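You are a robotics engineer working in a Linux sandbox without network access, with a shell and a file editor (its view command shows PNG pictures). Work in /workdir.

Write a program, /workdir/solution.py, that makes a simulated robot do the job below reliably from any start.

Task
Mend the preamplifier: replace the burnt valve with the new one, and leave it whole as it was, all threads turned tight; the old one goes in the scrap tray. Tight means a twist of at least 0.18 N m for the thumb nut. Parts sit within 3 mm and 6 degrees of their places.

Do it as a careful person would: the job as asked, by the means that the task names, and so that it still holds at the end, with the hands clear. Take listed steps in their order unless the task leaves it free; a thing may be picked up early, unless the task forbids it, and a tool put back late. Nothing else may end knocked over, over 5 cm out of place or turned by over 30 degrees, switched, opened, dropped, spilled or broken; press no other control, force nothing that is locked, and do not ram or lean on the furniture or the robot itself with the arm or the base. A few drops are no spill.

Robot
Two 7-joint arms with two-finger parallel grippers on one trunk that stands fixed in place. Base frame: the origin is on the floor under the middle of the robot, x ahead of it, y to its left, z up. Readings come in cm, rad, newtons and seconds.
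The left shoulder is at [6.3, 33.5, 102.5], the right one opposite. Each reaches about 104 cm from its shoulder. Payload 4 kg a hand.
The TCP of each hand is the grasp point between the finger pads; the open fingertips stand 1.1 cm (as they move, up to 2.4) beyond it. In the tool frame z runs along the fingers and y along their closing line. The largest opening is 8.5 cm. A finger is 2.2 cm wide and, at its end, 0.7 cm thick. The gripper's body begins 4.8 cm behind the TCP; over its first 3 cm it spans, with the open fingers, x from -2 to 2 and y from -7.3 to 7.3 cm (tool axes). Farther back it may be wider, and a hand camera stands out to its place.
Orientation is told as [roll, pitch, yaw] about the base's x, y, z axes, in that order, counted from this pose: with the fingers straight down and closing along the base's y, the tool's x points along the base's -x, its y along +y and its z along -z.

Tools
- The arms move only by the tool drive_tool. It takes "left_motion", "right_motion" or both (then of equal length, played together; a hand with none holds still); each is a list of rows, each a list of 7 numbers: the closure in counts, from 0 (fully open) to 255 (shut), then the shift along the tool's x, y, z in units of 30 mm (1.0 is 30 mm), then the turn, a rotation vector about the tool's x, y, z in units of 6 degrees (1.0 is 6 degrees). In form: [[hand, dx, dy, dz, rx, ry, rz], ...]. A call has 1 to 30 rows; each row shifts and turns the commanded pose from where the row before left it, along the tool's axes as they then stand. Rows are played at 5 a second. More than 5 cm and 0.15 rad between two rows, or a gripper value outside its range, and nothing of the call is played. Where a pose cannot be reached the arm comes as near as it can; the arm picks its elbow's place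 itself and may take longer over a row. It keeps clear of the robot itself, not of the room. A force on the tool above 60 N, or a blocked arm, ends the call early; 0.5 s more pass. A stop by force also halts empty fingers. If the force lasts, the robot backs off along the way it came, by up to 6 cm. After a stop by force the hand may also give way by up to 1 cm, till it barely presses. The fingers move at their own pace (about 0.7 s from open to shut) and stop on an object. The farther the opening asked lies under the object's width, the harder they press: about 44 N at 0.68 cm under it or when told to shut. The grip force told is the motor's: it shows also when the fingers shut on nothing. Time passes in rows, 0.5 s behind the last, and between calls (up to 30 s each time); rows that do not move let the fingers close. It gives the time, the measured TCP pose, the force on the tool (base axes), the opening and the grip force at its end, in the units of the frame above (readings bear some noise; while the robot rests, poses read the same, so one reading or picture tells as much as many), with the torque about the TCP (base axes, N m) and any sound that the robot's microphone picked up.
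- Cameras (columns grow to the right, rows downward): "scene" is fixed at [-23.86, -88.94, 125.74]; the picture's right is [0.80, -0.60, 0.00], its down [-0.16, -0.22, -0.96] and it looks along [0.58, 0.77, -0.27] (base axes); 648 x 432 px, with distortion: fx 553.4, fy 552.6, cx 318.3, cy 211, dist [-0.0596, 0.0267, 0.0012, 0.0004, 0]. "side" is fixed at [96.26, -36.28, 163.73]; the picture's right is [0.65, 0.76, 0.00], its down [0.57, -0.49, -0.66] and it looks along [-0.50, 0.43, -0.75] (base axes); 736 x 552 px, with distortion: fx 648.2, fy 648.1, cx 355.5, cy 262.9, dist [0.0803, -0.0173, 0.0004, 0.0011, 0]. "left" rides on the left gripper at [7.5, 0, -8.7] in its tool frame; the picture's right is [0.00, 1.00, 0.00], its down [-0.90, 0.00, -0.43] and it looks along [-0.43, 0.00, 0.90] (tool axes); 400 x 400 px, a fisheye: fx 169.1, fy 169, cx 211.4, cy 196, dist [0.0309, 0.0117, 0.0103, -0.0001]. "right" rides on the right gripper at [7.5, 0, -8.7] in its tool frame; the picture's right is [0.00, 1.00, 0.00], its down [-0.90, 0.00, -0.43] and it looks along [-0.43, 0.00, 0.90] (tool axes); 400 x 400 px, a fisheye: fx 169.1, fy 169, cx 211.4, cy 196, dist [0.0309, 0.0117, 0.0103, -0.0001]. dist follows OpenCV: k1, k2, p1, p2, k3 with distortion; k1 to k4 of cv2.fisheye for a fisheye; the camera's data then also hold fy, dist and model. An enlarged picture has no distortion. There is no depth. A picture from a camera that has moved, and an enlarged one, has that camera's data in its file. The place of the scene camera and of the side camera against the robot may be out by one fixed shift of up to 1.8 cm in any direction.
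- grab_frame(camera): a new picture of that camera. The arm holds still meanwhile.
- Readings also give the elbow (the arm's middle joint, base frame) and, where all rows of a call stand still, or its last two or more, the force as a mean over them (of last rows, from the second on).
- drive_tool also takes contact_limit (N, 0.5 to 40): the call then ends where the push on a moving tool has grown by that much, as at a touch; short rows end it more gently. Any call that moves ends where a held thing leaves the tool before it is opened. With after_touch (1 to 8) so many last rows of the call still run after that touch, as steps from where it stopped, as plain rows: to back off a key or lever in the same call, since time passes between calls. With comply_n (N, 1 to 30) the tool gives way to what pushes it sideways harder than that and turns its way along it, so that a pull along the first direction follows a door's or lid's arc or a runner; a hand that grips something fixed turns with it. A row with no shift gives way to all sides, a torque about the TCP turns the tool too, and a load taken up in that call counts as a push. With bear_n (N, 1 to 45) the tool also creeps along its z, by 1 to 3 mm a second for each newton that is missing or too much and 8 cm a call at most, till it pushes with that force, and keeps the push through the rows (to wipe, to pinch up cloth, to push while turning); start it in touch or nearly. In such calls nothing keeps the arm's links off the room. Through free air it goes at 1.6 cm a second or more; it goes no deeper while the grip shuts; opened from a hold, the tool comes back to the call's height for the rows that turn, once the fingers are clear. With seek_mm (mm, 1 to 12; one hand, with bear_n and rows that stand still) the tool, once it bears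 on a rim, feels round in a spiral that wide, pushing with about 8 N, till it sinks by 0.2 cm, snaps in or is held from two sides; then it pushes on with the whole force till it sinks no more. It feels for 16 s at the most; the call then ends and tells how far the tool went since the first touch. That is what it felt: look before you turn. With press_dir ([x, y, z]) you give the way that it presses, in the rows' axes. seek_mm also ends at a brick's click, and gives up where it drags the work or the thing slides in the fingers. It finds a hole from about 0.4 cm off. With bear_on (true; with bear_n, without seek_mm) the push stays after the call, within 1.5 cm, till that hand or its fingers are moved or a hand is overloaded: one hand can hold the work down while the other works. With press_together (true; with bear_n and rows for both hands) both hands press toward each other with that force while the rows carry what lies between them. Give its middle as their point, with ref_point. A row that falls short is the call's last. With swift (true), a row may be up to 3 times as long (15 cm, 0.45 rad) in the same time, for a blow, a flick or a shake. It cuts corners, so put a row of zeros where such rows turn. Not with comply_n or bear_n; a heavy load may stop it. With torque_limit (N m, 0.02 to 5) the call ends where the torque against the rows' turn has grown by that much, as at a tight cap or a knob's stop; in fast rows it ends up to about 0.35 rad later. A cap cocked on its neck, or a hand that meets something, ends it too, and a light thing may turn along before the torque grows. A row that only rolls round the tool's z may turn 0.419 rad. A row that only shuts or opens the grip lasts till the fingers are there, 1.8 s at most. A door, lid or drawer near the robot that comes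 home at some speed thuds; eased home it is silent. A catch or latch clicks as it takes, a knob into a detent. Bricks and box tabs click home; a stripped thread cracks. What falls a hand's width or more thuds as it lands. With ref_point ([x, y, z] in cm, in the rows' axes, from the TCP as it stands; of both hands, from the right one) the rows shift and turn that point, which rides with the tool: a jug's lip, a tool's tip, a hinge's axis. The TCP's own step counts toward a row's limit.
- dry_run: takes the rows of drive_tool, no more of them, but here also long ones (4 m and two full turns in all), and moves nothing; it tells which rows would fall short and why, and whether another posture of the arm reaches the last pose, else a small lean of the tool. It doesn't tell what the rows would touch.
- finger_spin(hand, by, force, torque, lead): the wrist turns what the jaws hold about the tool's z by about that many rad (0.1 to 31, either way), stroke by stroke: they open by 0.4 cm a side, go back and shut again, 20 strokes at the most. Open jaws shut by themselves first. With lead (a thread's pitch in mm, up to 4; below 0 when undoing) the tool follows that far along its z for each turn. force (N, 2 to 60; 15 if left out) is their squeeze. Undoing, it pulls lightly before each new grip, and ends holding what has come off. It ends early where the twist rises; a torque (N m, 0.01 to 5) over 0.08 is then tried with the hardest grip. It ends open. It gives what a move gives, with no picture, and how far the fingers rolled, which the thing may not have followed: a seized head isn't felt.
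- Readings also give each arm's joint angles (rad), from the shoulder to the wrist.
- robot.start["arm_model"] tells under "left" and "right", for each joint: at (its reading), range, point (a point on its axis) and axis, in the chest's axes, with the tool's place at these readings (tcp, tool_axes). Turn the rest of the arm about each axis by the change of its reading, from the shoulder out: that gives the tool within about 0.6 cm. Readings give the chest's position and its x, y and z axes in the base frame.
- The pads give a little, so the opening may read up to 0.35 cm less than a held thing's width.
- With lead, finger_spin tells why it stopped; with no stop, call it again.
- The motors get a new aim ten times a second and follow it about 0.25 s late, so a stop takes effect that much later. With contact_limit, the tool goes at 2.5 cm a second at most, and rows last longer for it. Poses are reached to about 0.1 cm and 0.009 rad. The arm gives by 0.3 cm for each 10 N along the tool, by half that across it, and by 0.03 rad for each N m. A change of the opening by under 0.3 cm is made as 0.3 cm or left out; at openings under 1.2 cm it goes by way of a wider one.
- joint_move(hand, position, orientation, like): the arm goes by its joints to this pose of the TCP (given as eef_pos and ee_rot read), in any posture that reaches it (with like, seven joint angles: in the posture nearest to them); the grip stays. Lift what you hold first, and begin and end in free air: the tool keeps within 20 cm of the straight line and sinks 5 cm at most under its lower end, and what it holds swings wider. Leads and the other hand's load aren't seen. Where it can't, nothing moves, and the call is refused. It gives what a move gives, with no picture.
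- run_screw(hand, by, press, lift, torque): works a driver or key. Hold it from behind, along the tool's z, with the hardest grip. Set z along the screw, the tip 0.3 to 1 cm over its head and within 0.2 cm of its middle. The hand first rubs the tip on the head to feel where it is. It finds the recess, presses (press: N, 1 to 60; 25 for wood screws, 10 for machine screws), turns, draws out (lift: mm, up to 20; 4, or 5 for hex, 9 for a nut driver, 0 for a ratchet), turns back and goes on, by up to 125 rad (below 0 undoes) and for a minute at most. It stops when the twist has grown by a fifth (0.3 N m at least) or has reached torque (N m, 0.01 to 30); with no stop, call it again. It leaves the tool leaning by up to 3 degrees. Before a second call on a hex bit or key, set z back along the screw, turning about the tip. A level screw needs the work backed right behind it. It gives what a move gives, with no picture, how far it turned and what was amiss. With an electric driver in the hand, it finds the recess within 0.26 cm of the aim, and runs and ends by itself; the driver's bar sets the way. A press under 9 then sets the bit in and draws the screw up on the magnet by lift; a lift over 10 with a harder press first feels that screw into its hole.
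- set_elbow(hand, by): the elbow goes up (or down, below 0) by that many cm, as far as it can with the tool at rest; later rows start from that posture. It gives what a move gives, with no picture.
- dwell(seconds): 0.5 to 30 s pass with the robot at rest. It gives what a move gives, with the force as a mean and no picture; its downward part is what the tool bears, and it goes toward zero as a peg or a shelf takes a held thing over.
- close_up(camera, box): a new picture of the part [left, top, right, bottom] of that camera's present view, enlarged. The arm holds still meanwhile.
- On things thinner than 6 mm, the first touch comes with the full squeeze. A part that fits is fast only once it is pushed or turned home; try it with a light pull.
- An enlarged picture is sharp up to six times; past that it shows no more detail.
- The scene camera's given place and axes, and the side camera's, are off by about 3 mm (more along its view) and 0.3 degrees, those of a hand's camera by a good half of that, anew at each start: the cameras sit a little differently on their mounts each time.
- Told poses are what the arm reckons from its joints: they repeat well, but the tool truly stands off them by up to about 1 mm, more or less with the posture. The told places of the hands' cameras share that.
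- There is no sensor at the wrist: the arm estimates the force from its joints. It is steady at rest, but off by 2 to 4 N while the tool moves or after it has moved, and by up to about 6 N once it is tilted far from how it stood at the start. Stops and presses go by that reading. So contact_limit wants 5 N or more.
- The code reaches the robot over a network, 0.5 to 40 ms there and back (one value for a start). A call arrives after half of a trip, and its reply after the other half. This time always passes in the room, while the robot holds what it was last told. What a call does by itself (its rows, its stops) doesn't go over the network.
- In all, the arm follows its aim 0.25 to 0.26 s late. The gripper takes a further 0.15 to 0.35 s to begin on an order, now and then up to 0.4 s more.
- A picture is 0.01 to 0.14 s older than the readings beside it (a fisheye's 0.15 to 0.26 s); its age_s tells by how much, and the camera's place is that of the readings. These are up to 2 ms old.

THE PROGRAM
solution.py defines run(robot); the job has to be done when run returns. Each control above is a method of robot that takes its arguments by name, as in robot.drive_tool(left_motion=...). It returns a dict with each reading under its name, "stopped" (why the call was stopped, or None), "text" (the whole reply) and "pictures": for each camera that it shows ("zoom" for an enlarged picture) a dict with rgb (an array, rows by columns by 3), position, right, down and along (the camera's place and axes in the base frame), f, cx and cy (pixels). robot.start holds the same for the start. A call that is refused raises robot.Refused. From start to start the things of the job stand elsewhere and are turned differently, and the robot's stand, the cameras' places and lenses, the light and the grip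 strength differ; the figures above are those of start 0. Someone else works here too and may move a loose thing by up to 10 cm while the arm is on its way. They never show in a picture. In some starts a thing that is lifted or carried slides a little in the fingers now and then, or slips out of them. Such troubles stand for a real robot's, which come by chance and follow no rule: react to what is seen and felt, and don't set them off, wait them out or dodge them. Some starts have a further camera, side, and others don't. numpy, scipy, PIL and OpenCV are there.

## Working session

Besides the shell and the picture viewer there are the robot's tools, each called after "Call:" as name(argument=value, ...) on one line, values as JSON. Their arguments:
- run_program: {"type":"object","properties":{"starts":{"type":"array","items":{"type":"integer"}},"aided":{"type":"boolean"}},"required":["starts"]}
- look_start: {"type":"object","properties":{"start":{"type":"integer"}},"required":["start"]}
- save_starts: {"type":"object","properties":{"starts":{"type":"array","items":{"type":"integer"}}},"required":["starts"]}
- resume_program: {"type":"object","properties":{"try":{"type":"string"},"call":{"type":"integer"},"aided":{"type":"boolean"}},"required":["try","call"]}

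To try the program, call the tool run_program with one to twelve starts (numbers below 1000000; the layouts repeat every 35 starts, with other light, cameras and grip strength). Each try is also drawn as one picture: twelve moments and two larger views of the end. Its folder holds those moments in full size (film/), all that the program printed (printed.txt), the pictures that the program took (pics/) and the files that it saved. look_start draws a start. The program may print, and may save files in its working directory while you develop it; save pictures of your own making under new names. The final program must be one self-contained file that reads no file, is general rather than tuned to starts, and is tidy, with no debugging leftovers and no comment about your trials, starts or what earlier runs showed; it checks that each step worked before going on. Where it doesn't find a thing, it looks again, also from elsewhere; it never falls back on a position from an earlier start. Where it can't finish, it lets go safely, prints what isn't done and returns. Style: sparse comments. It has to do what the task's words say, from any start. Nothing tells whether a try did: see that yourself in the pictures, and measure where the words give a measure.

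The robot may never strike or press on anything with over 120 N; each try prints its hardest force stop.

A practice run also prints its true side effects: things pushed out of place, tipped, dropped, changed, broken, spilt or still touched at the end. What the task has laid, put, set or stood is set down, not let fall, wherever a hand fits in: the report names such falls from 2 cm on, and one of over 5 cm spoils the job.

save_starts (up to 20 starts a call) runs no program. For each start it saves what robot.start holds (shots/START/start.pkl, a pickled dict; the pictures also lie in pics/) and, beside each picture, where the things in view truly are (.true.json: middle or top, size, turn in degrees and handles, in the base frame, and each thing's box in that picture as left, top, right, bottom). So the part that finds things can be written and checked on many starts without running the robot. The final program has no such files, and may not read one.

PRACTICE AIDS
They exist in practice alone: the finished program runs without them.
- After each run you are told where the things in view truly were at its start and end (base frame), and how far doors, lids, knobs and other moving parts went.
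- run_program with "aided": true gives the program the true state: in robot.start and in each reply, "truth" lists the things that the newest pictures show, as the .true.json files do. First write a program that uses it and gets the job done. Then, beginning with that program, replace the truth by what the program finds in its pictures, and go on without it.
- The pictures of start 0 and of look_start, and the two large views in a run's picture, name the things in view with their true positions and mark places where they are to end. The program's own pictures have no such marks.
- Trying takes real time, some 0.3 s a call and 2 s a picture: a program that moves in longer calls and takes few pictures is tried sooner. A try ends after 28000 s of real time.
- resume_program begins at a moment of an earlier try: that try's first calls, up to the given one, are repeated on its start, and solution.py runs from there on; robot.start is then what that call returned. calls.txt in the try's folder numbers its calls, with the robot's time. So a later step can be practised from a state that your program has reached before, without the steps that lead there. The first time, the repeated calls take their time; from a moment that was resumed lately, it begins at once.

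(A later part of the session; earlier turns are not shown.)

```bash
cd /workdir && cat src/60_job.py
```

```text
class Job(Bench):
    latitude = 0.0  # how far short of the mat a load may be let go; it grows while a step keeps failing

    def nut_grips(self, nut, T):
        """Grips on the head of a nut at T, however it lies, with the fingertips down to the ground."""
        axis, head = T[:3, 2], apply(T, (0, 0, -0.55))
        height = head[2] - apply(T, nut.corners)[:, 2].min()
        heading = yaw_of(self.amp) if abs(axis[2]) > 0.9 else np.arctan2(axis[1], axis[0])
        ways = [(0, height), (0, 0.4), (0.4, 0.6), (-0.4, 0.6), (0.7, 0.15), (-0.7, 0.15), (0.87, 0.15)]
        for angle, (lean, depth) in itertools.product(HEADINGS, ways[:1] if nut.seated else ways):
            aside = lean and max(1.1 * abs(np.sin(lean)) + depth * np.cos(lean) + 0.12 - height, 0) / np.sin(lean)
            tool = hand(0, lean) @ shift(aside, 0, depth - finger_length(2.5))
            frame = pose(head) @ yawed(heading + angle)
            doubt = abs(lean) or 0.3 * (depth < height)
            if axis[2] > 0.9:
                yield frame @ shift(z=0.55), shift(z=-0.55) @ tool, 15 * doubt
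            elif axis[2] > -0.9:
                yield T, inv(T) @ frame @ tool, doubt + 15 * (abs(np.sin(angle)) > 0.1)
            else:
                for flip in (pitched(np.pi), pitched(np.pi) @ yawed(np.pi)):
                    yield frame @ flip @ shift(z=0.55), inv(flip @ shift(z=0.55)) @ tool, doubt

    def can_be_raised(self, nut, T, obstacles):
        """Whether a hand can take a nut that lies at T, leaning the way that is needed to turn it further up."""
        return any(self.cost(arm, nut, start, grip, obstacles) < np.inf
                   for start, grip, extra in self.nut_grips(nut, T) for arm in self.arms
                   if arm.calibrated and extra < 2 and np.arccos(-grip[2, 2]) < 0.78 * np.arccos(T[2, 2]))

    def grips(self, part):
        """Ways to hold a part: its pose, the tool's pose in its frame, and a cost."""
        if part in self.nuts:
            yield from self.nut_grips(part, part.pose)
        elif part is self.bar:
            top = shift(0, 0.9, -0.4) @ rolled(-np.pi / 2) if part.lying else np.eye(4)
            offsets, rolls = (0, 3, -3, 6.5, -6.5, 8.5, -8.5), (0, 0.1, -0.1, 0.3, -0.3, 0.45, -0.45)
            for x, roll, lean, angle in itertools.product(offsets, rolls, LEANS, (0, np.pi)):
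                rise = part.rise + 1.1 * abs(np.sin(lean)) - 2.3 * (1 - np.cos(lean))
                grip = top @ rolled(roll) @ shift(x, 0, rise) @ hand(angle, lean)
                yield part.pose, grip, 15 * abs(lean) + 30 * abs(roll) + 2 * abs(x)
        elif part.lying:
            for angle, lean in itertools.product((0, np.pi), (0, 0.4, -0.4, 0.7, -0.7, 0.85, -0.85)):
                tool = pose(apply(part.pose, (0, 0, -2.6)) + 1.1 * UP) @ hand(yaw_of(part.pose) + angle, lean)
                yield part.pose, inv(part.pose) @ tool, abs(lean)
        elif part.round:
            for lean, angle in itertools.product(LEANS, HEADINGS):
                start = pose(part.pose[:3, 3]) @ yawed(yaw_of(self.amp) + angle)
                yield start, shift(z=part.rise) @ hand(0, lean), 15 * abs(lean)
        else:
            for lean, angle in itertools.product(LEANS, (0, np.pi)):
                yield part.pose, shift(z=part.rise) @ hand(angle, lean), 15 * abs(lean)

    def cost(self, arm, part, T, grip, obstacles):
        tool = T @ grip
        strain = arm.strain(tool)
        if strain == np.inf:
            return strain
        lift = 0.3 * part.thin * (1 + part.cramped) + self.latitude * (arm.load is part)
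        points = apply(lifted(tool, lift), hand_points(part.opening))
        hand_height, part_height = ((p[:, 2] - self.floor(p)).min() for p in (points, apply(T, part.corners)))
        room = self.clearance(points, obstacles)
        if room < 0.1 or hand_height < min(part_height, 0):
            return np.inf
        return strain + arm.strain(self.raised(tool, part, grip)) + 3 * max(1.2 - room, 0)

    def best_place(self, arm, part, start, grip, places):
        obstacles = self.obstacles(part)
        best = np.inf, None
        for T, cost in sorted(places(start), key=lambda place: place[1]):
            if cost < best[0]:
                best = min(best, (cost + self.cost(arm, part, T, grip, obstacles), T), key=lambda option: option[0])
        return best

    def best_grip(self, part, places, obstacles):
        options, best = [], (np.inf,)
        for start, grip, extra in self.grips(part):
            extra += 12 * sum(all(np.less(gap(start @ grip, T), (2, 0.45))) for T in part.failed_grips)
            options += [(extra + (arm is not self.arm) + self.cost(arm, part, start, grip, obstacles), arm, start, grip)
                        for arm in self.arms if arm.calibrated]
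        for cost, arm, start, grip in sorted(options, key=lambda option: option[0]):
            if cost < best[0]:
                cost += self.best_place(arm, part, start, inv(part.clamped(inv(grip))), places)[0]
                best = min(best, (cost, arm, start, grip), key=lambda option: option[0])
        return best[1:]

    def plan(self, part, places):
        """The arm and the grip that serve best both where the part is and where it is to go.

        If there is no room, the fingers open less, and at last they may feel their way in behind the board."""
        for part.cramped, behind in ((False, 0), (True, 0), (True, 3), (True, 7), (True, 20)):
            if best := self.best_grip(part, places, self.obstacles(part, behind)):
                return best
        self.missing = part
        raise Trouble(f'no hand can get at the {part.name}')

    def parking(self, part):
        """Free places on the mat. A thin part that cannot be righted at one go is laid down there part of the way."""
        obstacles, found = self.obstacles(part), []
        tilts = part.tilts if part.thin and part.lying else (0,)
        for rank, spot in enumerate(part.spots):
            T = self.board @ shift(*spot)
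            if self.clearance(plane(T, *(np.linspace(-s / 2, s / 2, 15) for s in part.size[:2])), obstacles) > 0.5:
                for angle, tilt in itertools.product(HEADINGS if part.round else (0,), tilts):
                    place = part.resting(T[:3, 3], yaw_of(T) + angle, tilt)
                    dead_end = part.round and tilt > 0 and not self.can_be_raised(part, place, obstacles)
                    found.append((place, 2 * rank + 30 * tilt * part.round + 20 * dead_end))
        return lambda start: found

    def homing(self, part):
        def places(start):
            home = self.amp @ part.home
            if part in self.nuts:
                return [(home @ yawed(angle), 0) for angle in HEADINGS]
            if part.round:
                return [(pose(home[:3, 3]) @ yawed(yaw_of(start) + angle), 6 * (angle > 0)) for angle in HEADINGS]
            return [(home, 0)]
        return places

    def scrapping(self, start):
        """Poses of a valve that lies on the tray's floor, or leans far over with its pins on it."""
        floor = self.tray.pose @ shift(z=-2.6)
        feet = (3.9, 1.5, np.pi / 2), (3.3, 0.6, 0.87), (3.3, 0.55, 0.75), (3.3, 0.45, 0.6), (3.3, 0.35, 0.45)
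        return [(floor @ yawed(angle) @ shift(x, 0, z) @ pitched(-lean) @ shift(z=7.8),
                 20 * max(0.87 - lean, 0) + 2 * abs(np.sin(angle)))
                for x, z, lean in feet for angle in np.add.outer((0, np.pi), (0, 0.3, -0.3, 0.6, -0.6)).flat]

    def reach_for(self, part, places, lift=0.0):
        """Put open fingers round a part, looking at it on the way and feeling for the ground beside a thin one."""
        for _ in range(5):
            arm, part.pose, grip = self.plan(part, places)
            if self.locate(arm, part, grip):
                T = lifted(part.pose @ grip, lift)
                arm.go(at_height(T, arm.pose))
                part.failed_grips += [T] * (not part.seated)
                if part.thin and not part.seated:
                    arm.ease(lifted(T, 0.7))
                    if arm.feel(lifted(T, -0.5)):
                        T = lifted(at_height(T, arm.pose), 0.3)
                    arm.go(T)
                else:
                    arm.ease(T)
                arm.settle(T)
                return arm
        raise Trouble(f'the {part.name} is not where it was')

    @staticmethod
    def grasp(arm, part):
        arm.jaws(0)
        if not (1.0 if part.round and part.lying else part.girth - 0.45) < arm.width < part.girth + 0.3:
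            raise Trouble(f'the fingers missed the {part.name}')
        part.in_hand = part.clamped(inv(arm.pose) @ part.pose)
        arm.load, part.seated, part.failed_grips = part, False, []

    def take(self, part, places):
        if not (self.arm and self.arm.load):
            self.grasp(self.reach_for(part, places), part)
            self.arm.go(lifted(self.arm.pose, 3.0), step=0.4)
        self.rise()

    def bring(self, part, places):
        """Carry the load over the best of its places, and give that place."""
        arm = self.arm
        cost, goal = self.best_place(arm, part, arm.pose @ part.in_hand, inv(part.in_hand), places)
        if cost == np.inf:
            raise Trouble(f'there is no place for the {part.name}')
        self.travel(arm, self.raised(goal @ inv(part.in_hand)))
        self.sight_load()
        return goal

    def height_over(self, goal):
        return (self.arm.pose @ self.arm.load.in_hand - goal)[2, 3]

    def hover(self, goal, height):
        """Hold the load exactly that high over its goal."""
        arm = self.arm
        self.travel(arm, lifted(goal @ inv(arm.load.in_hand), height))
        self.sight_load()
        T = lifted(goal @ inv(arm.load.in_hand), height)
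        arm.go(T)
        arm.settle(T)

    def touch_down(self, goal, leeway):
        """Lower the load till it bears; tells whether it came within `leeway` of its goal."""
        for _ in range(2):
            self.arm.feel(lifted(self.arm.pose, -0.7 - self.height_over(goal)))
            if self.height_over(goal) > leeway:
                self.sight_load()
            if self.height_over(goal) <= leeway:
                return True
        return False

    def let_go(self):
        arm, part = self.arm, self.arm.load
        part.pose, arm.load = arm.pose @ part.in_hand, None
        arm.jaws(part.opening)

    def set_down(self, part, places):
        goal, turned_over = self.bring(part, places), part.lying
        self.hover(goal, 1.5)
        if not self.touch_down(goal, 0.5 + self.latitude):
            part.spots = part.spots[1:] + part.spots[:1]
            raise Trouble(f'something lies under the {part.name}')
        self.let_go()
        part.pose = goal
        if part is self.bar and part.lying:
            self.arm.jaws(6.5)
        self.rise()
        if turned_over or self.sight(part) is None:
            self.hunt(part)

    def insert(self, part, goal, entry, leeway):
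        """Lower the load into its place from `entry` above it, and feel for the hole if it meets a rim."""
        for _ in range(2):
            self.hover(goal, entry)
            if self.touch_down(goal, leeway):
                return
            self.arm.press(8, seek_mm=4)
            if self.touch_down(goal, leeway):
                return
            self.arm.go(lifted(self.arm.pose, entry - self.height_over(goal)))
        raise Trouble(f'the {part.name} does not go into its place')

    def look_past_load(self, goal, aside):
        """Look at the amplifier with the load held beside its place, or else on the other side of it."""
        for way in (1, -1.3):
            self.camera_over(self.arm, goal @ inv(self.arm.load.in_hand), goal[:3, 3] + way * aside)
            if self.sight_amplifier():
                return
        raise Trouble('the amplifier is not in sight')

    def sits_well(self, part):
        part.seated, part.pose = True, self.amp @ part.home
        arm, part.pose, grip = self.plan(part, self.homing(part))
        found = self.locate(arm, part, grip)
        x, y, z = (part.pose - self.amp @ part.home)[:3, 3]
        return found and max(np.hypot(x, y), z) < 0.35

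    def undone(self, nut):
        """How far a nut has come up its thread."""
        return nut.pose[2, 3] - self.amp[2, 3] - NUT_TOP

    def spin(self, nut, way, **options):
        """One bout of strokes on a nut that is on its stud; gives why it stopped and how far the fingers rolled."""
        if way > 0:
            arm = self.reach_for(nut, self.homing(nut), 0.4)
        else:
            arm = self.reach_for(nut, self.parking(nut), max(0.4 - self.undone(nut), 0))
        if not nut.seated:
            raise Trouble(f'the {nut.name} is off its stud')
        reply = arm.call('finger_spin', hand=arm.side, by=31 * way, lead=way * 10 * PITCH, **options)
        height, angle = self.undone(nut), reply.get('fingers rolled', 0)
        nut.pose = lifted(nut.pose, np.clip(height - PITCH * angle / (2 * np.pi), 0, THREAD) - height)
        return reply['stopped'] or '', angle

    def unscrew(self, nut):
        """Undo a nut till a light pull takes it off. Once it is loose, a rising twist hints at the thread's end."""
        stopped = ''
        for _ in range(10):
            loose = self.undone(nut) > 0.05 and not stopped
            stopped, _ = self.spin(nut, -1, force=25, **({'torque': 0.07} if loose else {}))
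            if stopped or self.undone(nut) > THREAD - 0.1:
                on_stud, nut.pose = nut.pose, lifted(nut.pose, 0.45 * ('come off' in stopped))
                self.grasp(self.arm, nut)
                if not self.arm.feel(lifted(self.arm.pose, 1.2), 0.1, 8.0):
                    return
                self.arm.load, nut.seated, nut.pose = None, True, on_stud
            self.arm.jaws(nut.opening)
        raise Trouble(f'the {nut.name} does not come off')

    def put_aside(self, part):
        if part in self.nuts and part.seated:
            self.unscrew(part)
        for _ in range(6):
            self.take(part, self.parking(part))
            self.set_down(part, self.parking(part))
            if not part.lying:
                return
        raise Trouble(f'the {part.name} does not stand upright')

    def scrap_valve(self):
        valve = self.burnt
        if valve.seated or self.arm.load or not self.tray_is_filled():
            self.take(valve, self.scrapping)
            arm = self.arm
            self.sight_tray(arm.pose)
            goal, tray = self.bring(valve, self.scrapping), self.tray.pose
            self.hover(goal, 3.5)
            if self.sight(self.tray, need=0.35) is None or gap(tray, self.tray.pose)[0] > 0.6:
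                raise Trouble('the tray is not where it was')
            if not self.touch_down(goal, 0.8):
                raise Trouble('the burnt valve does not reach the floor of the tray')
            self.let_go()
            arm.go(arm.pose @ shift(z=-4), step=1.0)
            valve.pose = self.tray.pose @ shift(3.9, 0, -1.1) @ pitched(np.pi / 2)
            if not self.tray_is_filled():
                raise Trouble('the burnt valve is not in the tray')

    def plug_valve(self):
        valve, places = self.new, self.homing(self.new)
        self.take(valve, places)
        arm = self.arm
        goal = self.bring(valve, places)
        self.look_past_load(goal, 1.5 * goal[:3, 0])
        socket = self.sight_target(socket_outline, self.amp @ valve.home @ shift(z=SOCKET_TOP - VALVE_TOP))
        goal = pose(socket[:3, 3] + UP * (VALVE_TOP - SOCKET_TOP), goal[:3, :3])
        self.insert(valve, goal, 2.0, 0.75)
        if 'snap' not in str(arm.press(28).get('heard')) and not arm.feel(lifted(arm.pose, 1.5), limit=8.0):
            raise Trouble('the new valve is not fast in its socket')
        self.let_go()
        if not self.sits_well(valve):
            raise Trouble('the new valve does not sit in its socket')

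    def refit(self, part):
        if part.lying or self.arm.load:
            self.put_aside(part)
        places = self.homing(part)
        self.take(part, places)
        self.look_past_load(self.amp @ part.home, (7 if part is self.bar else -9) * self.amp[:3, 1])
        left, right = (self.sight_target(stud_outline, self.stud(nut))[:3, 3] for nut in self.nuts)
        self.place_amplifier(shift(*(left + right)[:2] / 2, self.amp[2, 3]) @ yawed(np.arctan2(*(right - left)[1::-1])))
        self.insert(part, self.bring(part, places), STUD_TOP - part.home[2, 3] + 1.4, 0.4)
        self.let_go()
        if not self.sits_well(part):
            raise Trouble(f'the {part.name} does not sit in its place')

    def start_nut(self, nut):
        if nut.lying or self.arm.load:
            self.put_aside(nut)
        places = self.homing(nut)
        self.take(nut, places)
        goal = self.bring(nut, places)
        self.look_past_load(goal, 1.5 * goal[:3, 0])
        stud = self.sight_target(stud_outline, self.stud(nut))
        goal = pose(stud[:3, 3] + UP * (NUT_TOP + THREAD - STUD_TOP), goal[:3, :3])
        self.insert(nut, goal, 1.6, 0.4)
        self.let_go()
        nut.seated, nut.pose = True, goal

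    def fasten(self, nut):
        """Screw a nut down till bout after bout ends at the torque, and it is seen to sit on the cage."""
        if not nut.seated:
            self.start_nut(nut)
        stops = 0
        for _ in range(12):
            stopped, angle = self.spin(nut, 1, force=20, torque=TIGHT)
            stops = stops + 1 if 'twist' in stopped or 'too hard' in stopped else 0
            self.arm.jaws(nut.opening)
            if stops >= (2 if angle < 1 else 3) and self.sits_well(nut):
                return
        self.unscrew(nut)
        raise Trouble(f'the {nut.name} does not screw down')

    def recover(self):
        """Take stock after a trouble: open empty fingers, rise, and find a load that fell."""
        arm = self.arm
        if not arm:
            return
        arm.call('dwell', seconds=1.0)
        if arm.lost_load:
            part = self.missing = arm.load
            self.let_go()
            spot, home = self.grounded(part.pose[:3, 3], self.obstacles(part)), self.amp @ part.home
            part.seated = part.round and np.hypot(*(spot - home[:3, 3])[:2]) < 1.5
            part.pose = home if part.seated else part.resting(spot, yaw_of(part.pose))
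        elif not arm.load:
            arm.jaws(min(max(arm.width + 1, 4.6), FULL_OPENING))
        self.rise()
        if self.missing and not (self.missing is self.burnt and self.tray_is_filled()):
            self.hunt(self.missing)
            if gap(self.missing.pose, self.tray.pose)[0] < 11:
                self.sight_tray(self.arm.pose)
        self.missing = None

    def persist(self, step, *arguments):
        for attempt in range(10):
            self.latitude = min(0.25 * attempt, 1.0)
            try:
                if attempt:
                    self.recover()
                step(*arguments)
                return True
            except Trouble as trouble:
                print(f'Trouble: {trouble}.')
        return False

    def stand_down(self):
        """Put down what is still held, on the mat, and take the hands away."""
        self.missing = None
        if self.arm and self.arm.load:
            arm, part = self.arm, self.arm.load
            start = arm.pose @ part.in_hand
            spot = self.board @ shift(*(part.spots[0] if part.spots else (17.5, 6.4)), part.size[2])
            self.travel(arm, self.raised(pose(spot[:3, 3], start[:3, :3]) @ inv(part.in_hand)))
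            self.touch_down(spot, 0.5)
            self.let_go()
        self.retire()

    def steps(self):
        yield 'find the amplifier', self.survey
        for part in (*self.nuts, self.cage, self.bar):
            yield f'take off the {part.name}', self.put_aside, part
        yield 'find the burnt valve', self.find_burnt_valve
        yield 'put the burnt valve in the tray', self.scrap_valve
        yield 'plug in the new valve', self.plug_valve
        for part in (self.bar, self.cage):
            yield f'put back the {part.name}', self.refit, part
        for nut in self.nuts:
            yield f'screw on the {nut.name}', self.fasten, nut


def run(robot):
    job = Job(robot)
    steps = list(job.steps())
    while steps and job.persist(*steps[0][1:]):
        print(f'Done: {steps.pop(0)[0]}.')
    if steps:
        print('Not done:', '; '.join(step[0] for step in steps))
    if not job.persist(job.stand_down):
        print('Not done: take the hands away.')
```

```bash
cd /workdir && cat src/10_base.py src/40_arm.py && cat build.sh dev/hook.py
```

```text
"""Replace the preamplifier's burnt valve. Lengths are in cm, angles in rad, poses are 4x4 matrices."""
import functools
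import itertools

import cv2
import numpy as np
from scipy.ndimage import maximum_filter
from scipy.optimize import least_squares
from scipy.spatial.transform import Rotation

# The amplifier's frame lies on the mat midway between the studs: x to the right, y away from the robot.
# A part's frame lies at the middle of its top.
STUD_X, SOCKET_X, BOARD_Y = 8.2, (-4.5, 0.0, 4.5), 1.9
DECK_TOP, SOCKET_TOP, VALVE_TOP, BAR_TOP, CAGE_TOP, STUD_TOP, NUT_TOP = 4.0, 5.3, 12.0, 12.5, 12.95, 14.4, 14.55
PITCH, THREAD, TIGHT = 0.1, 0.6, 0.5
UPPER_ARM, FOREARM, HAND_LENGTH, FULL_OPENING = 42.1, 31.45, 30.95, 8.53

CAMERA_AXES = ('right', 'down', 'along')
HEADINGS = np.radians(np.arange(0, 360, 30))
LEANS = (0, 0.1, -0.1, 0.2, -0.2, 0.3, -0.3, 0.4)
UP = np.array([0.0, 0.0, 1.0])
DOWN = np.diag([-1.0, 1.0, -1.0])


class Trouble(Exception):
    """A step did not work."""


def turn(vector):
    return cv2.Rodrigues(np.asarray(vector, float))[0]


def turn_of(R):
    return Rotation.from_matrix(R).as_rotvec()


def pose(p=(0, 0, 0), R=None):
    T = np.eye(4)
    T[:3, 3] = p
    if R is not None:
        T[:3, :3] = R
    return T


def shift(x=0.0, y=0.0, z=0.0):
    return pose((x, y, z))


def yawed(angle):
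    return pose(R=turn(UP * angle))


def pitched(angle):
    return pose(R=turn((0, angle, 0)))


def rolled(angle):
    return pose(R=turn((angle, 0, 0)))


def yaw_of(T):
    return np.arctan2(T[1, 0] - T[0, 1], T[0, 0] + T[1, 1])


def apply(T, points):
    return np.asarray(points, float) @ T[:3, :3].T + T[:3, 3]


def gap(A, B):
    """Distance and angle between two poses."""
    return np.linalg.norm(A[:3, 3] - B[:3, 3]), np.linalg.norm(turn_of(A[:3, :3].T @ B[:3, :3]))


def lifted(T, height):
    return shift(z=height) @ T


def at_height(T, other):
    return lifted(T, (other - T)[2, 3])


def level(T):
    return pose(T[:3, 3]) @ yawed(yaw_of(T))


def hand(heading, lean=0.0):
    """A downward tool with its camera toward `heading` and its wrist leaning the other way."""
    return yawed(heading) @ pose(R=np.diag([1.0, -1.0, -1.0])) @ pitched(lean)


def block(xs, ys, zs):
    return np.array(list(itertools.product(xs, ys, zs)), float)


inv = np.linalg.inv



def finger_length(width):
    return np.sqrt(5.7 ** 2 - (width / 2 - 0.63) ** 2) - 3.33


def hand_blocks(width):
    """Corners of the pads, the links and the palm in the tool's frame."""
    inner, tip = width / 2, finger_length(width)
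    pad = block((-1.15, 1.15), (inner, inner + 0.8), (tip - 3.8, tip))
    link = np.vstack([block((-1.4, 1.4), (inner + 0.6, inner + 1.6), [tip - 2.0]),
                      block((-2.0, 2.0), (min(inner, 1.3), inner + 3.3), [-4.8])])[[0, 4, 1, 5, 2, 6, 3, 7]]
    return [pad, link, pad * (1, -1, 1), link * (1, -1, 1), block((-3.8, 2.0), (-6, 6), (-8, -5.3))]


@functools.cache
def hand_points(width):
    """Points all over the hand, with its knuckles, its camera, its rear box and the wrist."""
    knuckle = 6.05 + width / 6
    blocks = [*hand_blocks(width)[:4], block((-1.6, 1.6), (-knuckle, knuckle), (-8.5, -5.3)),
              block((-6.2, 9.3), (-2, 2), (-12, -7.2)), block((4, 8.5), (-4.7, 4.7), (-17, -13.5))]
    blocks += [block((-r, r), (-r, r), (z - 4, z)) for r, z in ((4.2, -8), (4.8, -14), (5.4, -20), (6, -26))]
    mixes = [np.column_stack([1 - t, t]) for t in (np.linspace(0, 1, n) for n in (9, 4, 3))]
    return np.vstack([np.einsum('ia,jb,kc,abcd->ijkd', *mixes, b.reshape(2, 2, 2, 3)).reshape(-1, 3) for b in blocks])


class Arm:
    def __init__(self, robot, readings, side):
        self.robot, self.readings, self.side = robot, readings, side
        chest = pose(readings['chest position'], np.transpose(readings['chest axes']))
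        model = readings['arm_model'][side]
        self.shoulder = apply(chest, model['point'][1])
        self.signs = np.resize([-np.sign(model['axis'][0][2]), 1], 7)
        self.closure, self.load, self.error, self.calibrated, self.still = 0, None, np.zeros(6), False, True
        self.lens = readings['pictures'][side]
        self.mount = inv(self.pose) @ pose(self.lens['position'], np.transpose([self.lens[k] for k in CAMERA_AXES]))

    def read(self, name):
        return np.array(self.readings[f'{self.side}_{name}'])

    @property
    def pose(self):
        return pose(self.read('eef_pos'), Rotation.from_euler('xyz', self.read('ee_rot')).as_matrix() @ DOWN)

    @property
    def width(self):
        return float(self.read('gripper_width'))

    @property
    def lost_load(self):
        return self.load is not None and self.width < 0.3

    def call(self, control, **arguments):
        if 'camera' in arguments and not self.still:
            self.call('dwell', seconds=0.5)
        self.still = control == 'dwell' or 'camera' in arguments
        try:
            reply = getattr(self.robot, control)(**arguments)
        except self.robot.Refused as refusal:
            raise Trouble(f'{control} was refused: {refusal}') from None
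        self.readings.update(reply)
        return reply

    def posture(self, T):
        """The wrist's distance from the shoulder, and joint angles with the elbow up and all roll in the last joint."""
        way = apply(T, (0, 0, -HAND_LENGTH)) - self.shoulder
        reach, azimuth = np.linalg.norm(way), np.arctan2(way[1], way[0])
        cosine = (UPPER_ARM ** 2 + reach ** 2 - FOREARM ** 2) / (2 * UPPER_ARM * reach)
        slant = np.arccos(way[2] / reach) - np.arccos(np.clip(cosine, -1, 1))
        out, up = np.hypot(*way[:2]) - UPPER_ARM * np.sin(slant), way[2] - UPPER_ARM * np.cos(slant)
        droop = (np.pi / 2 - np.arctan2(up, out)) % (2 * np.pi)
        wrist = pitched(-droop) @ yawed(-azimuth) @ T
        roll = yaw_of(wrist @ yawed(np.pi))
        return reach, self.signs * (-azimuth, slant, 0, droop - slant, 0, np.arccos(np.clip(wrist[2, 2], -1, 1)), roll)

    def strain(self, T):
        reach, q = self.posture(T)
        if reach > 73.0 or abs(q[6]) > 2.7 or q[5] > 1.95 or q[3] > 2.45:
            return np.inf
        return 0.15 * max(reach - 68, 0) ** 2 + max(abs(q[6]) - 1.6, 0) + 10 * max(0.3 - q[1], 0)

    def within_reach(self, T, reach=69.0):
        way = apply(T, (0, 0, -HAND_LENGTH)) - self.shoulder
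        excess = 1 - np.sqrt(max(reach ** 2 - way[2] ** 2, 0)) / np.hypot(*way[:2])
        return shift(*(-max(excess, 0) * way[:2])) @ T

    def outward(self, point):
        way = point - self.shoulder
        return np.arctan2(way[1], way[0])

    def rows(self, T, step):
        """Rows of a straight move that rolls the last joint the way it can go."""
        here = self.pose
        D = here[:3, :3].T @ T[:3, :3]
        roll = yaw_of(D)
        if abs(roll) > 0.3:
            needed = self.signs[6] * (self.posture(T)[1][6] - self.read('joint angles')[4::2].sum())
            roll += 2 * np.pi * round((needed - roll) / (2 * np.pi))
        swing, way = turn_of(D @ turn(-UP * roll)), (T - here)[:3, 3]
        n = int(max(1, np.ceil(np.linalg.norm(way) / step), np.ceil((abs(roll) + np.linalg.norm(swing)) / 0.14)))
        axes = [here[:3, :3] @ turn(swing * i / n) @ turn(UP * roll * i / n) for i in range(n + 1)]
        return [[*(way @ a / n / 3), *np.degrees(turn_of(a.T @ b)) / 6] for a, b in zip(axes, axes[1:])]

    def drive(self, rows, **options):
        rows = [[self.closure, *map(float, row)] for row in rows]
        for first in range(0, len(rows), 30):
            reply = self.call('drive_tool', **{f'{self.side}_motion': rows[first:first + 30]}, **options)
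            if self.lost_load:
                raise Trouble(f'the {self.load.name} left the fingers')
            if reply['stopped']:
                break
        return reply

    def at(self, T, distance=0.4, angle=0.04):
        return all(np.less(gap(self.pose, T), (distance, angle)))

    def go(self, T, step=None, leeway=0.4):
        for _ in range(2):
            if not self.at(T, 0.03, 0.003):
                stopped = self.drive(self.rows(T, step or (2.0 if self.load else 3.5)))['stopped']
                if stopped:
                    raise Trouble(stopped)
            if self.at(T, leeway, leeway / 10):
                return
        raise Trouble(f'the {self.side} hand falls short')

    def settle(self, T):
        """Work the play out of the last millimetre."""
        for _ in range(3):
            if self.at(T, 0.05, 0.006):
                break
            self.drive([0.6 * np.array(row) for row in self.rows(T, 1.0)])

    def feel(self, T, step=0.2, limit=6.0):
        """Move toward T; tells whether a touch ended the move."""
        return bool(self.drive(self.rows(T, step), contact_limit=limit)['stopped'])

    def ease(self, T):
        """Go to T where something might be in the way."""
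        for _ in range(3):
            before = self.pose
            if not self.feel(T, 0.5, 8.0) or self.at(T, 0.15):
                return self.go(T)
            if self.at(before):
                break
        raise Trouble(f'something is in the way of the {self.side} hand')

    def press(self, force, **options):
        return self.drive([[0] * 6] * 10, bear_n=force, press_dir=(-UP @ self.pose[:3, :3]).tolist(), **options)

    def swing(self, T):
        """Go to T by the joints, into the plain posture."""
        self.call('joint_move', hand=self.side, position=T[:3, 3].tolist(), like=self.posture(T)[1].tolist(),
                  orientation=Rotation.from_matrix(T[:3, :3] @ DOWN).as_euler('xyz').tolist())

    def jaws(self, width):
        self.closure = int(np.clip(255 * (1 - width / FULL_OPENING), 0, 255))
        self.drive([[0] * 6])

    def view(self, picture, of_load=False):
        blocks = hand_blocks(self.width)
        if self.load and not of_load:
            blocks.append(apply(self.load.in_hand, self.load.corners))
        return View(picture, self.error, [apply(self.pose, corners) for corners in blocks])

    def look(self, camera=None):
        picture = self.call('grab_frame', camera=camera or self.side)['pictures'][camera or self.side]
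        return View(picture) if camera else self.view(picture)

    def close_up(self, outline, T, margin=1.0, of_load=False):
        """An enlarged picture of an outline at T, with a margin in cm."""
        camera = self.pose @ self.mount
        whole = View({**self.lens, 'position': camera[:3, 3], **dict(zip(CAMERA_AXES, camera[:3, :3].T))})
        points = apply(T, outline(apply(inv(T), whole.eye))[:, 0])
        pixels = whole.project(points[:, None] + apply(pose(R=T[:3, :3]), margin * block((-1, 1), (-1, 1), [0])))
        size = self.lens['rgb'].shape[0]
        low, high = np.clip([pixels.min((0, 1)), pixels.max((0, 1))], 0, size)
        half = np.clip((high - low).max() / 2, size / 12, 0.38 * size)
        middle = np.clip((low + high) / 2, half, size - half)
        box = np.round([*(middle - half), *(middle + half)]).astype(int).tolist()
        return self.view(self.call('close_up', camera=self.side, box=box)['pictures']['zoom'], of_load)
#!/bin/bash
# build.sh            -> dev build;  build.sh final -> clean build;  build.sh RUN CALL -> dev build that replays a log
cd /workdir
if [ "$1" = final ]; then cat src/*.py > solution.py
else cat src/*.py dev/hook.py > solution.py
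  [ -n "$2" ] && sed -i "s#^_REPLAY = None#_REPLAY = ('/workdir/runs/$1/log.pkl', $2)#" solution.py
  [ -n "$LIMIT" ] && sed -i "s#^_LIMIT = 9e99#_LIMIT = $(( $(date +%s) + 60 * $LIMIT ))#" solution.py
  [ -n "$FAULTS" ] && sed -i "s#^_FAULTS = {}#_FAULTS = $FAULTS#" solution.py
fi
python -m py_compile solution.py && wc -l solution.py


# ---- development only ----
import pickle as _pk, os as _os, traceback as _tb, time as _time
_REPLAY = None
_LIMIT = 9e99
_FAULTS = {}
_log, _sheet, _G = [], [], {'truth': None, 'n': 0, 'job': None}
_print = print
def print(*a):
    line = ' '.join(map(str, a))
    with open('log.txt', 'a') as f: f.write(line + '\n')
    if line.startswith(('Trouble', 'Not done', 'Traceback', 'calls')): _print(line)
def _show(T): return '%s y%.2f t%.1f,%.1f' % (np.round(T[:3, 3], 2).tolist(), np.degrees(yaw_of(T)), *np.degrees(T[:2, 2]))
def _pack(r):
    r = dict(r)
    if r.get('pictures'): r['pictures'] = {k: {**p, 'rgb': cv2.imencode('.png', p['rgb'])[1]} for k, p in r['pictures'].items()}
    return r
def _unpack(r):
    r = dict(r)
    if r.get('pictures'): r['pictures'] = {k: {**p, 'rgb': cv2.imdecode(p['rgb'], 1)} for k, p in r['pictures'].items()}
    return r
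class _Rec:
    def __init__(s, robot):
        s.robot, s.Refused, s.old = robot, robot.Refused, []
        s.start = robot.start
        if _REPLAY:
            s.old = _pk.load(open(_REPLAY[0], 'rb'))[:_REPLAY[1] + 1]; s.start = _unpack(s.old[0][2])
        _log.append(('start', {}, _pack(s.start))); _G['truth'] = s.start.get('truth')
    def fault(s, name, k):
        """Open the fingers on the way, now and then, to practise the recovery."""
        job = _G['job']; arm = job and job.arm
        if not (_FAULTS and name == 'drive_tool' and arm and arm.load) or len(k) > 1: return
        key = [a for a in _FAULTS if a in arm.load.name]; rows = k[arm.side + '_motion']
        rng = _G.setdefault('rng', np.random.default_rng(int(1000 * abs(s.start['left_eef_pos'][0] + 7 * s.start['right_eef_pos'][1])) + _FAULTS.get('seed', 0)))
        if not key or len(rows) < 4 or _G.get(arm.load.name, 0) >= _FAULTS[key[0]][1] or rng.random() > _FAULTS[key[0]][0] * len(rows) / 20: return
        _G[arm.load.name] = _G.get(arm.load.name, 0) + 1; i = int(rng.integers(1, len(rows)))
        wide = int(255 * (1 - arm.load.opening / FULL_OPENING))
        s.robot.drive_tool(**{arm.side + '_motion': rows[:i] + [[wide, *row[1:]] for row in rows[i:i + 3]]})
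        r = s.robot.drive_tool(**{arm.side + '_motion': [[255] + [0] * 6] * 3})
        print('Trouble INJECTED', arm.load.name, 'at', np.round(apply(inv(job.amp), r[arm.side + '_eef_pos']), 1))
        return {**r, 'stopped': 'injected drop'}
    def __getattr__(s, name):
        def call(**k):
            n = _G['n'] = len(_log)
            if _time.time() > _LIMIT: raise SystemError('dev time limit')
            if n < len(s.old):
                if s.old[n][0] != name: print('!! replay differs', n, name, s.old[n][0])
                r = _unpack(s.old[n][2])
            else:
                r = s.fault(name, k) or getattr(s.robot, name)(**k)
            _log.append((name, k, _pack(r)))
            if r.get('truth'): _G['truth'] = r['truth']
            h = k.get('hand') or ('left' if 'left_motion' in k else 'right' if 'right_motion' in k else None)
            if h:
                o = {a: b for a, b in k.items() if a in ('contact_limit', 'bear_n', 'seek_mm', 'by')}
                print('   #%d %s %s n%d %s p%s w%.2f F%s q%s' % (n, h[0], name[:5], len(k.get(h + '_motion', [])), o or '', r[h + '_eef_pos'], r[h + '_gripper_width'], r[h + '_force'], np.round(r[h + '_joint angles'], 1).tolist()),
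                      *['%s=%s' % (a, r[a]) for a in ('stopped', 'heard', 'fingers rolled') if r.get(a)])
            return r
        return call
_matches = matches
def matches(v, outline, T, span, slack=None, count=4):
    m = _matches(v, outline, T, span, slack, count)
    import sys
    who = sys._getframe(1).f_code.co_name; F, share = m[0]
    if who == 'sightings':
        fr = sys._getframe(2)
        while fr.f_code.co_name.startswith('<'): fr = fr.f_back
        who = fr.f_code.co_name + ':' + fr.f_back.f_code.co_name
    job = _G['job']; P = F @ job.arm.load.in_hand if who == 'sight_load' else F
    near = ''
    ts = [t for t in (_G['truth'] or []) if 'foot_top_z' in t]
    if who in ('fit_amplifier', 'sight_target'):
        ts = [t for t in ts if t['name'] == 'preamplifier chassis']
        if ts:
            A = shift(*ts[0]['centre'][:2], ts[0]['foot_top_z'][0]) @ yawed(np.radians(ts[0]['yaw'])) @ shift(y=-1.9)
            near = 'inA ' + _show(inv(A) @ P)
    elif ts:
        t = min(ts, key=lambda t: np.linalg.norm(np.r_[t['centre'][:2], t['foot_top_z'][1]] - P[:3, 3]))
        near = '%s err%s tilt%s' % (t['name'], np.round(P[:3, 3] - np.r_[t['centre'][:2], t['foot_top_z'][1]], 2).tolist(), t['tilt'])
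    print('  fit #%d %s %s share %s moved %s | %s' % (_G['n'], who, _show(P), [round(float(s), 2) for _, s in m[:3]], _show(inv(T) @ F), near))
    im = v.rgb[..., ::-1].copy(); mk = v.mask(); im[mk < .5] = im[mk < .5] // 2 + np.uint8((60, 0, 60))
    for p in trace(v, outline, F)[0]:
        if np.abs(p).max() < 5000: cv2.circle(im, (int(p[0] * 16), int(p[1] * 16)), 12, (0, 255, 0), -1, cv2.LINE_AA, 4)
    cv2.putText(im, '%d %s %.2f' % (_G['n'], who, share), (3, 16), 0, .6, (0, 255, 255), 1)
    cv2.imwrite('fit_%04d%s.jpg' % (_G['n'], ('_%d' % len(_sheet)) * who.endswith('hunt')), im, [cv2.IMWRITE_JPEG_QUALITY, 92])
    _sheet.append(dict(n=_G['n'], who=who, error=job.arm.error if job.arm else None, cover=v.cover, T=T, F=F, P=P, share=share, span=span, slack=slack,
                       load=job.arm and job.arm.load and job.arm.load.name, in_hand=job.arm and job.arm.load and job.arm.load.in_hand, tool=job.arm and job.arm.pose))
    return m
_init = Bench.__init__
def _i(self, robot): _G['job'] = self; _init(self, robot)
Bench.__init__ = _i
_cal = Bench.calibrate
def _c(self, arm): _cal(self, arm); print('  CAL', arm.side, np.round(arm.error[:3], 3), np.round(arm.error[3:], 4), _show(self.amp))
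Bench.calibrate = _c
_loc = Bench.locate
def _l(self, arm, part, grip):
    b = part.pose; r = _loc(self, arm, part, grip)
    ts = [t for t in (_G['truth'] or []) if 'foot_top_z' in t]; e = ''
    if ts:
        t = min(ts, key=lambda t: np.linalg.norm(np.r_[t['centre'][:2], t['foot_top_z'][1]] - part.pose[:3, 3]))
        e = '%s err%s' % (t['name'], np.round(part.pose[:3, 3] - np.r_[t['centre'][:2], t['foot_top_z'][1]], 2).tolist())
    print('  LOC #%d' % _G['n'], part.name, r, _show(part.pose), 'by', np.round((part.pose - b)[:3, 3], 2).tolist(), e); return r
Bench.locate = _l
_bs = Bench.bar_sightings
def _b(self, bar, middle):
    n0 = len(_log); got = False
    for T in _bs(self, bar, middle):
        ts = [t for t in (_G['truth'] or []) if t['name'] == 'clamp bar']; got = True
        print('  BAR #%d' % _G['n'], _show(inv(self.amp) @ T @ shift(z=-0.4)), 'pitch %.0f' % np.degrees(np.arcsin(T[2, 0])), ts and (np.round(apply(inv(self.amp), ts[0]['centre']), 1).tolist(), ts[0]['tilt']))
        yield T
    ts = [t for t in (_G['truth'] or []) if t['name'] == 'clamp bar']
    print('  BAR none', n0, ts and (np.round(apply(inv(self.amp), ts[0]['centre']), 1).tolist(), ts[0]['tilt']))
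Bench.bar_sightings = _b
_cs = Bench.cage_sightings
def _cg(self, cage, middle):
    r = _cs(self, cage, middle); ts = [t for t in (_G['truth'] or []) if t['name'] == 'valve cage']
    print('Trouble CAGE #%d' % _G['n'], [(_show(inv(self.amp) @ T @ shift(z=-4.475))) for T in r], ts and (np.round(apply(inv(self.amp), ts[0]['centre']), 1).tolist(), ts[0]['tilt']))
    return r
Bench.cage_sightings = _cg
_look = Arm.look
def _lk(self, camera=None):
    v = _look(self, camera); _sheet.append(dict(n=_G['n'], who='look', error=self.error, cover=v.cover)); return v
Arm.look = _lk
_steps = Job.steps
def _s(self):
    rng = np.random.default_rng(int(1000 * abs(self.arms[0].readings['left_eef_pos'][0])) + _FAULTS.get('seed', 0))
    def wrong(part):
        if rng.random() < _FAULTS.get('move', 0):
            a, d = rng.uniform(0, 2 * np.pi), rng.uniform(3, 10)
            part.pose = shift(d * np.cos(a), d * np.sin(a)) @ part.pose
            print('Trouble MOVED', part.name, np.round(apply(inv(self.amp), part.pose[:3, 3]), 1))
    for st in _steps(self):
        if 'move' in _FAULTS:
            if st[0].startswith('put back'): yield 'move', wrong, st[2]
            if st[0].startswith('plug'): yield 'move', wrong, self.new
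            if st[0].endswith('tray'): yield 'move', wrong, self.tray
        yield st
        if st[0] == 'take off the cage' and 'cageloop' in _FAULTS:
            for _ in range(_FAULTS['cageloop']):
                yield 'loop on', self.refit, self.cage
                yield 'loop off', self.put_aside, self.cage
            return
        if st[0] == 'take off the clamp bar':
            for _ in range(_FAULTS.get('loop', 0)):
                yield 'loop on', self.refit, self.bar
                yield 'loop off', self.put_aside, self.bar
Job.steps = _s
_run = run
def run(robot):
    t = _time.time(); rec = _Rec(robot)
    if any(np.allclose(robot.start['pictures']['left']['position'], p, atol=0.02) for p in _FAULTS.get('skip', ())): _FAULTS.clear()
    try: _run(rec)
    except Exception: print(_tb.format_exc())
    _pk.dump(_log, open('log.pkl', 'wb')); _pk.dump(_sheet, open('fits.pkl', 'wb'))
    print('calls', len(_log), 'real', round(_time.time() - t), 'began', _time.strftime('%H:%M:%S', _time.gmtime(t)))
```

```bash
cd /workdir && ls -d */ | head -30; ls tries 2>/dev/null | tail -30; cat dev/t35.py; cat dev/t6.py; cat dev/sheet.py
```

```text
__pycache__/
dev/
pics/
runs/
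shots/
src/
src_v1/
src_v2/
src_v3/
src_v4/
src_v5/
src_v6/
src_v7/
src_v8/
start0/
v/
# righting of fallen nuts, offline
import sys, pickle, glob, time
SRC = sys.argv[1]
for _f in sorted(glob.glob('/workdir/%s/*.py' % SRC)): exec(compile(open(_f).read(), _f, 'exec'))
sys.path.insert(0, '.'); from dev_list import things
from multiprocessing import Pool
class R: pass
def case(n):
    rng = np.random.default_rng(n); i = n % 35
    r = R(); r.start = pickle.load(open(f'shots/{i}/start.pkl', 'rb')); ch = [t for k, t in things(i).items() if k[0] == 'preamplifier chassis'][0]
    j = Job(r); A = shift(*ch['centre'][:2], 76.9) @ yawed(np.radians(ch['yaw'])) @ shift(y=-1.9)
    j.place_amplifier(A); j.board = A; j.new.pose, j.tray.pose = A @ shift(17.5, 6.4, 7.9), A @ shift(27.2, -1.6, 3.0)
    for a in j.arms: a.calibrated = np.hypot(*(A[:3, 3] - a.shoulder)[:2]) < 84
    k = int(rng.integers(2)); nut = j.nuts[k]; nut.seated = False
    while True:
        p = np.array([(2 * k - 1) * rng.uniform(13.4, 20), rng.uniform(-7, 5), 0])
        if np.hypot(p[0] - 17.5, p[1] - 6.4) > 3.6: break
    tilt = rng.choice([0, np.pi / 2, np.pi, 0.75], p=[.3, .2, .35, .15])
    nut.pose = nut.resting(apply(A, p), rng.uniform(0, 6.28), tilt); out = []
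    try:
        for _ in range(6):
            if not nut.lying: break
            pl = j.parking(nut); arm, start, grip = j.plan(nut, pl); j.arm = arm
            c, goal = j.best_place(arm, nut, start, inv(nut.clamped(inv(grip))), pl); nut.pose = goal
            out.append('%d@%d' % (np.degrees(np.arccos(np.clip(goal[2, 2], -1, 1))), (inv(A) @ goal)[0, 3]) + 'c' * nut.cramped)
        if nut.lying: out.append('STUCK')
        else: j.plan(nut, j.homing(nut))
    except Trouble as e: out.append('FAIL')
    return n, i, np.round(p[:2], 1).tolist(), int(np.degrees(tilt)), out
with Pool(int(sys.argv[2])) as P:
    res = P.map(case, range(70))
for r in res:
    if len(r[4]) > 2 or 'FAIL' in r[4]: print(r)
print(SRC, 'regrips', np.bincount([len(r[4]) for r in res]))
# planner check over all layouts, with true places
exec(open('dev/lib.py').read())
sys.path.insert(0,'.'); from dev_list import things
class R: pass
for i in [int(a) for a in sys.argv[1:]] or range(35):
    r=R(); r.start=pickle.load(open(f'shots/{i}/start.pkl','rb')); ch=[t for k,t in things(i).items() if k[0]=='preamplifier chassis'][0]
    j=Job(r); A=shift(*ch['centre'][:2],76.9)@yawed(np.radians(ch['yaw']))@shift(y=-1.9)
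    j.place_amplifier(A); j.board=A; j.new.pose, j.tray.pose = A @ shift(17.5, 6.4, 7.9), A @ shift(27.2, -1.6, 3.0)
    for a in j.arms: a.calibrated=np.hypot(*(A[:3,3]-a.shoulder)[:2])<84
    j.burnt=j.valves[2]; j.new.home=j.burnt.home; out='%d %s'%(i,''.join(a.side[0] for a in j.arms if a.calibrated)); t=time.time()
    for p,kind in [(j.nuts[0],'p'),(j.nuts[1],'p'),(j.cage,'p'),(j.bar,'p'),(j.burnt,'s'),(j.new,'h'),(j.bar,'h'),(j.cage,'h'),(j.nuts[0],'h'),(j.nuts[1],'h')]:
        pl={'p':j.parking,'h':j.homing,'s':lambda p:j.scrapping}[kind](p)
        try: arm,start,grip=j.plan(p,pl)
        except Trouble as e: out+=' | FAIL '+p.name; continue
        j.arm=arm; c,goal=j.best_place(arm,p,start,grip,pl); c0=j.cost(arm,p,start,grip,j.obstacles(p))
        t0,t1=inv(A)@start@grip,inv(A)@goal@grip; hd=lambda T:round(np.degrees(np.arctan2(T[1,0],T[0,0])))
        out+=' |%s %d>%d'%(arm.side[0],hd(t0),hd(t1))+(' L%d'%np.degrees(np.arcsin(t1[2,0])) if abs(t1[2,0])>.01 else '')+(' @%d'%round(t1[0,3]) if kind=='p' and p.round else '')+(' c%.0f'%(c+c0) if c+c0>7 else '')
        p.pose=goal if kind!='s' else j.tray.pose @ shift(3.9, 0, -1.0) @ pitched(np.pi / 2)
    print(out,round(time.time()-t,1))
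import sys
from PIL import Image, ImageDraw
run=sys.argv[1]; names=sys.argv[2:]
import glob
n=len(names); cols=min(4,n); S=400 if n>3 else 600
W=Image.new('RGB',(cols*S,((n+cols-1)//cols)*S))
for i,nm in enumerate(names):
    f=glob.glob('/workdir/runs/%s/pics/%s_*.png'%(run,nm))[0]
    im=Image.open(f).convert('RGB').resize((S,S)); ImageDraw.Draw(im).text((3,3),nm,fill=(255,255,0))
    W.paste(im,((i%cols)*S,(i//cols)*S))
W.save('/workdir/dev/v.png')
```

```bash
cd /workdir && ls runs | tail -14; d=$(ls -d runs/049*823* | head -1); echo $d; cat $d/printed.txt; ls $d; wc -l $d/calls.txt; tail -130 $d/calls.txt | cut -c1-220
```

```text
048_start815
048_start816
049_start817
049_start818
049_start819
049_start820
049_start821
049_start822
049_start823
049_start824
049_start825
049_start826
049_start827
049_start828
runs/049_start823
Done: find the amplifier.
Done: take off the left nut.
Done: take off the right nut.
Trouble: the cage left the fingers.
Done: take off the cage.
Done: take off the clamp bar.
Done: find the burnt valve.
Done: put the burnt valve in the tray.
Done: plug in the new valve.
Trouble: the fingers missed the clamp bar.
Trouble: the fingers missed the clamp bar.
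Trouble: no hand can get at the clamp bar.
Trouble: no hand can get at the clamp bar.
Trouble: no hand can get at the clamp bar.
Trouble: no hand can get at the clamp bar.
Trouble: no hand can get at the clamp bar.
Trouble: no hand can get at the clamp bar.
Trouble: no hand can get at the clamp bar.
Trouble: no hand can get at the clamp bar.
Not done: put back the clamp bar; put back the cage; screw on the left nut; screw on the right nut
calls.txt
film
film.png
pics
printed.txt
solution.py
701 runs/049_start823/calls.txt
572 1111.1 s close_up
573 1111.1 s close_up
574 1115.8 s dwell
575 1117.0 s drive_tool
576 1117.8 s drive_tool
577 1119.7 s drive_tool
578 1121.1 s drive_tool
579 1122.2 s dwell
580 1122.2 s grab_frame
581 1123.7 s drive_tool
582 1124.4 s drive_tool
583 1125.4 s dwell
584 1125.4 s grab_frame
585 1126.5 s drive_tool
586 1127.2 s drive_tool
587 1128.2 s dwell
588 1128.3 s grab_frame
589 1139.7 s drive_tool
590 1140.6 s drive_tool
591 1141.6 s dwell
592 1141.6 s close_up
593 1141.7 s close_up
594 1146.6 s dwell
595 1147.7 s drive_tool
596 1148.4 s drive_tool
597 1150.7 s drive_tool
598 1151.4 s drive_tool
599 1153.7 s drive_tool
600 1154.4 s drive_tool
601 1155.4 s dwell
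602 1155.4 s grab_frame
603 1156.5 s drive_tool
604 1157.2 s drive_tool
605 1158.2 s dwell
606 1158.2 s grab_frame
607 1159.7 s drive_tool
608 1160.5 s drive_tool
609 1161.5 s dwell
610 1161.5 s grab_frame
611 1172.9 s drive_tool
612 1173.7 s drive_tool
613 1174.7 s dwell
614 1174.7 s close_up
615 1174.8 s close_up
616 1179.9 s dwell
617 1181.2 s drive_tool
618 1183.3 s drive_tool
619 1184.0 s drive_tool
620 1186.2 s drive_tool
621 1186.9 s drive_tool
622 1187.9 s dwell
623 1187.9 s grab_frame
624 1189.3 s drive_tool
625 1190.0 s drive_tool
626 1191.0 s dwell
627 1191.0 s grab_frame
628 1192.4 s drive_tool
629 1193.1 s drive_tool
630 1194.1 s dwell
631 1194.1 s grab_frame
632 1205.8 s drive_tool
633 1206.6 s drive_tool
634 1207.6 s dwell
635 1207.6 s close_up
636 1207.7 s close_up
637 1213.0 s dwell
638 1214.3 s drive_tool
639 1215.0 s drive_tool
640 1216.3 s drive_tool
641 1217.0 s drive_tool
642 1218.0 s dwell
643 1218.0 s grab_frame
644 1219.3 s drive_tool
645 1220.0 s drive_tool
646 1221.0 s dwell
647 1221.1 s grab_frame
648 1222.6 s drive_tool
649 1223.3 s drive_tool
650 1224.3 s dwell
651 1224.3 s grab_frame
652 1233.9 s drive_tool
653 1234.6 s drive_tool
654 1235.6 s dwell
655 1235.6 s close_up
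656 1235.7 s close_up
657 1240.0 s dwell
658 1240.7 s drive_tool
659 1241.4 s drive_tool
660 1243.5 s drive_tool
661 1244.2 s drive_tool
662 1246.3 s drive_tool
663 1247.0 s drive_tool
664 1248.0 s dwell
665 1248.1 s grab_frame
666 1249.2 s drive_tool
667 1249.9 s drive_tool
668 1250.9 s dwell
669 1251.0 s grab_frame
670 1252.5 s drive_tool
671 1253.2 s drive_tool
672 1254.2 s dwell
673 1254.2 s grab_frame
674 1266.0 s drive_tool
675 1266.7 s drive_tool
676 1267.8 s dwell
677 1267.8 s close_up
678 1267.8 s close_up
679 1272.9 s dwell
680 1273.6 s drive_tool
681 1276.1 s drive_tool
682 1276.8 s drive_tool
683 1278.9 s drive_tool
684 1279.6 s drive_tool
685 1280.6 s dwell
686 1280.6 s grab_frame
687 1282.3 s drive_tool
688 1283.1 s drive_tool
689 1284.1 s dwell
690 1284.1 s grab_frame
691 1285.5 s drive_tool
692 1286.2 s drive_tool
693 1287.3 s dwell
694 1287.3 s grab_frame
695 1298.1 s drive_tool
696 1298.8 s drive_tool
697 1299.8 s dwell
698 1299.9 s close_up
699 1299.9 s close_up
700 1305.5 s drive_tool
701 1309.5 s joint_move
```

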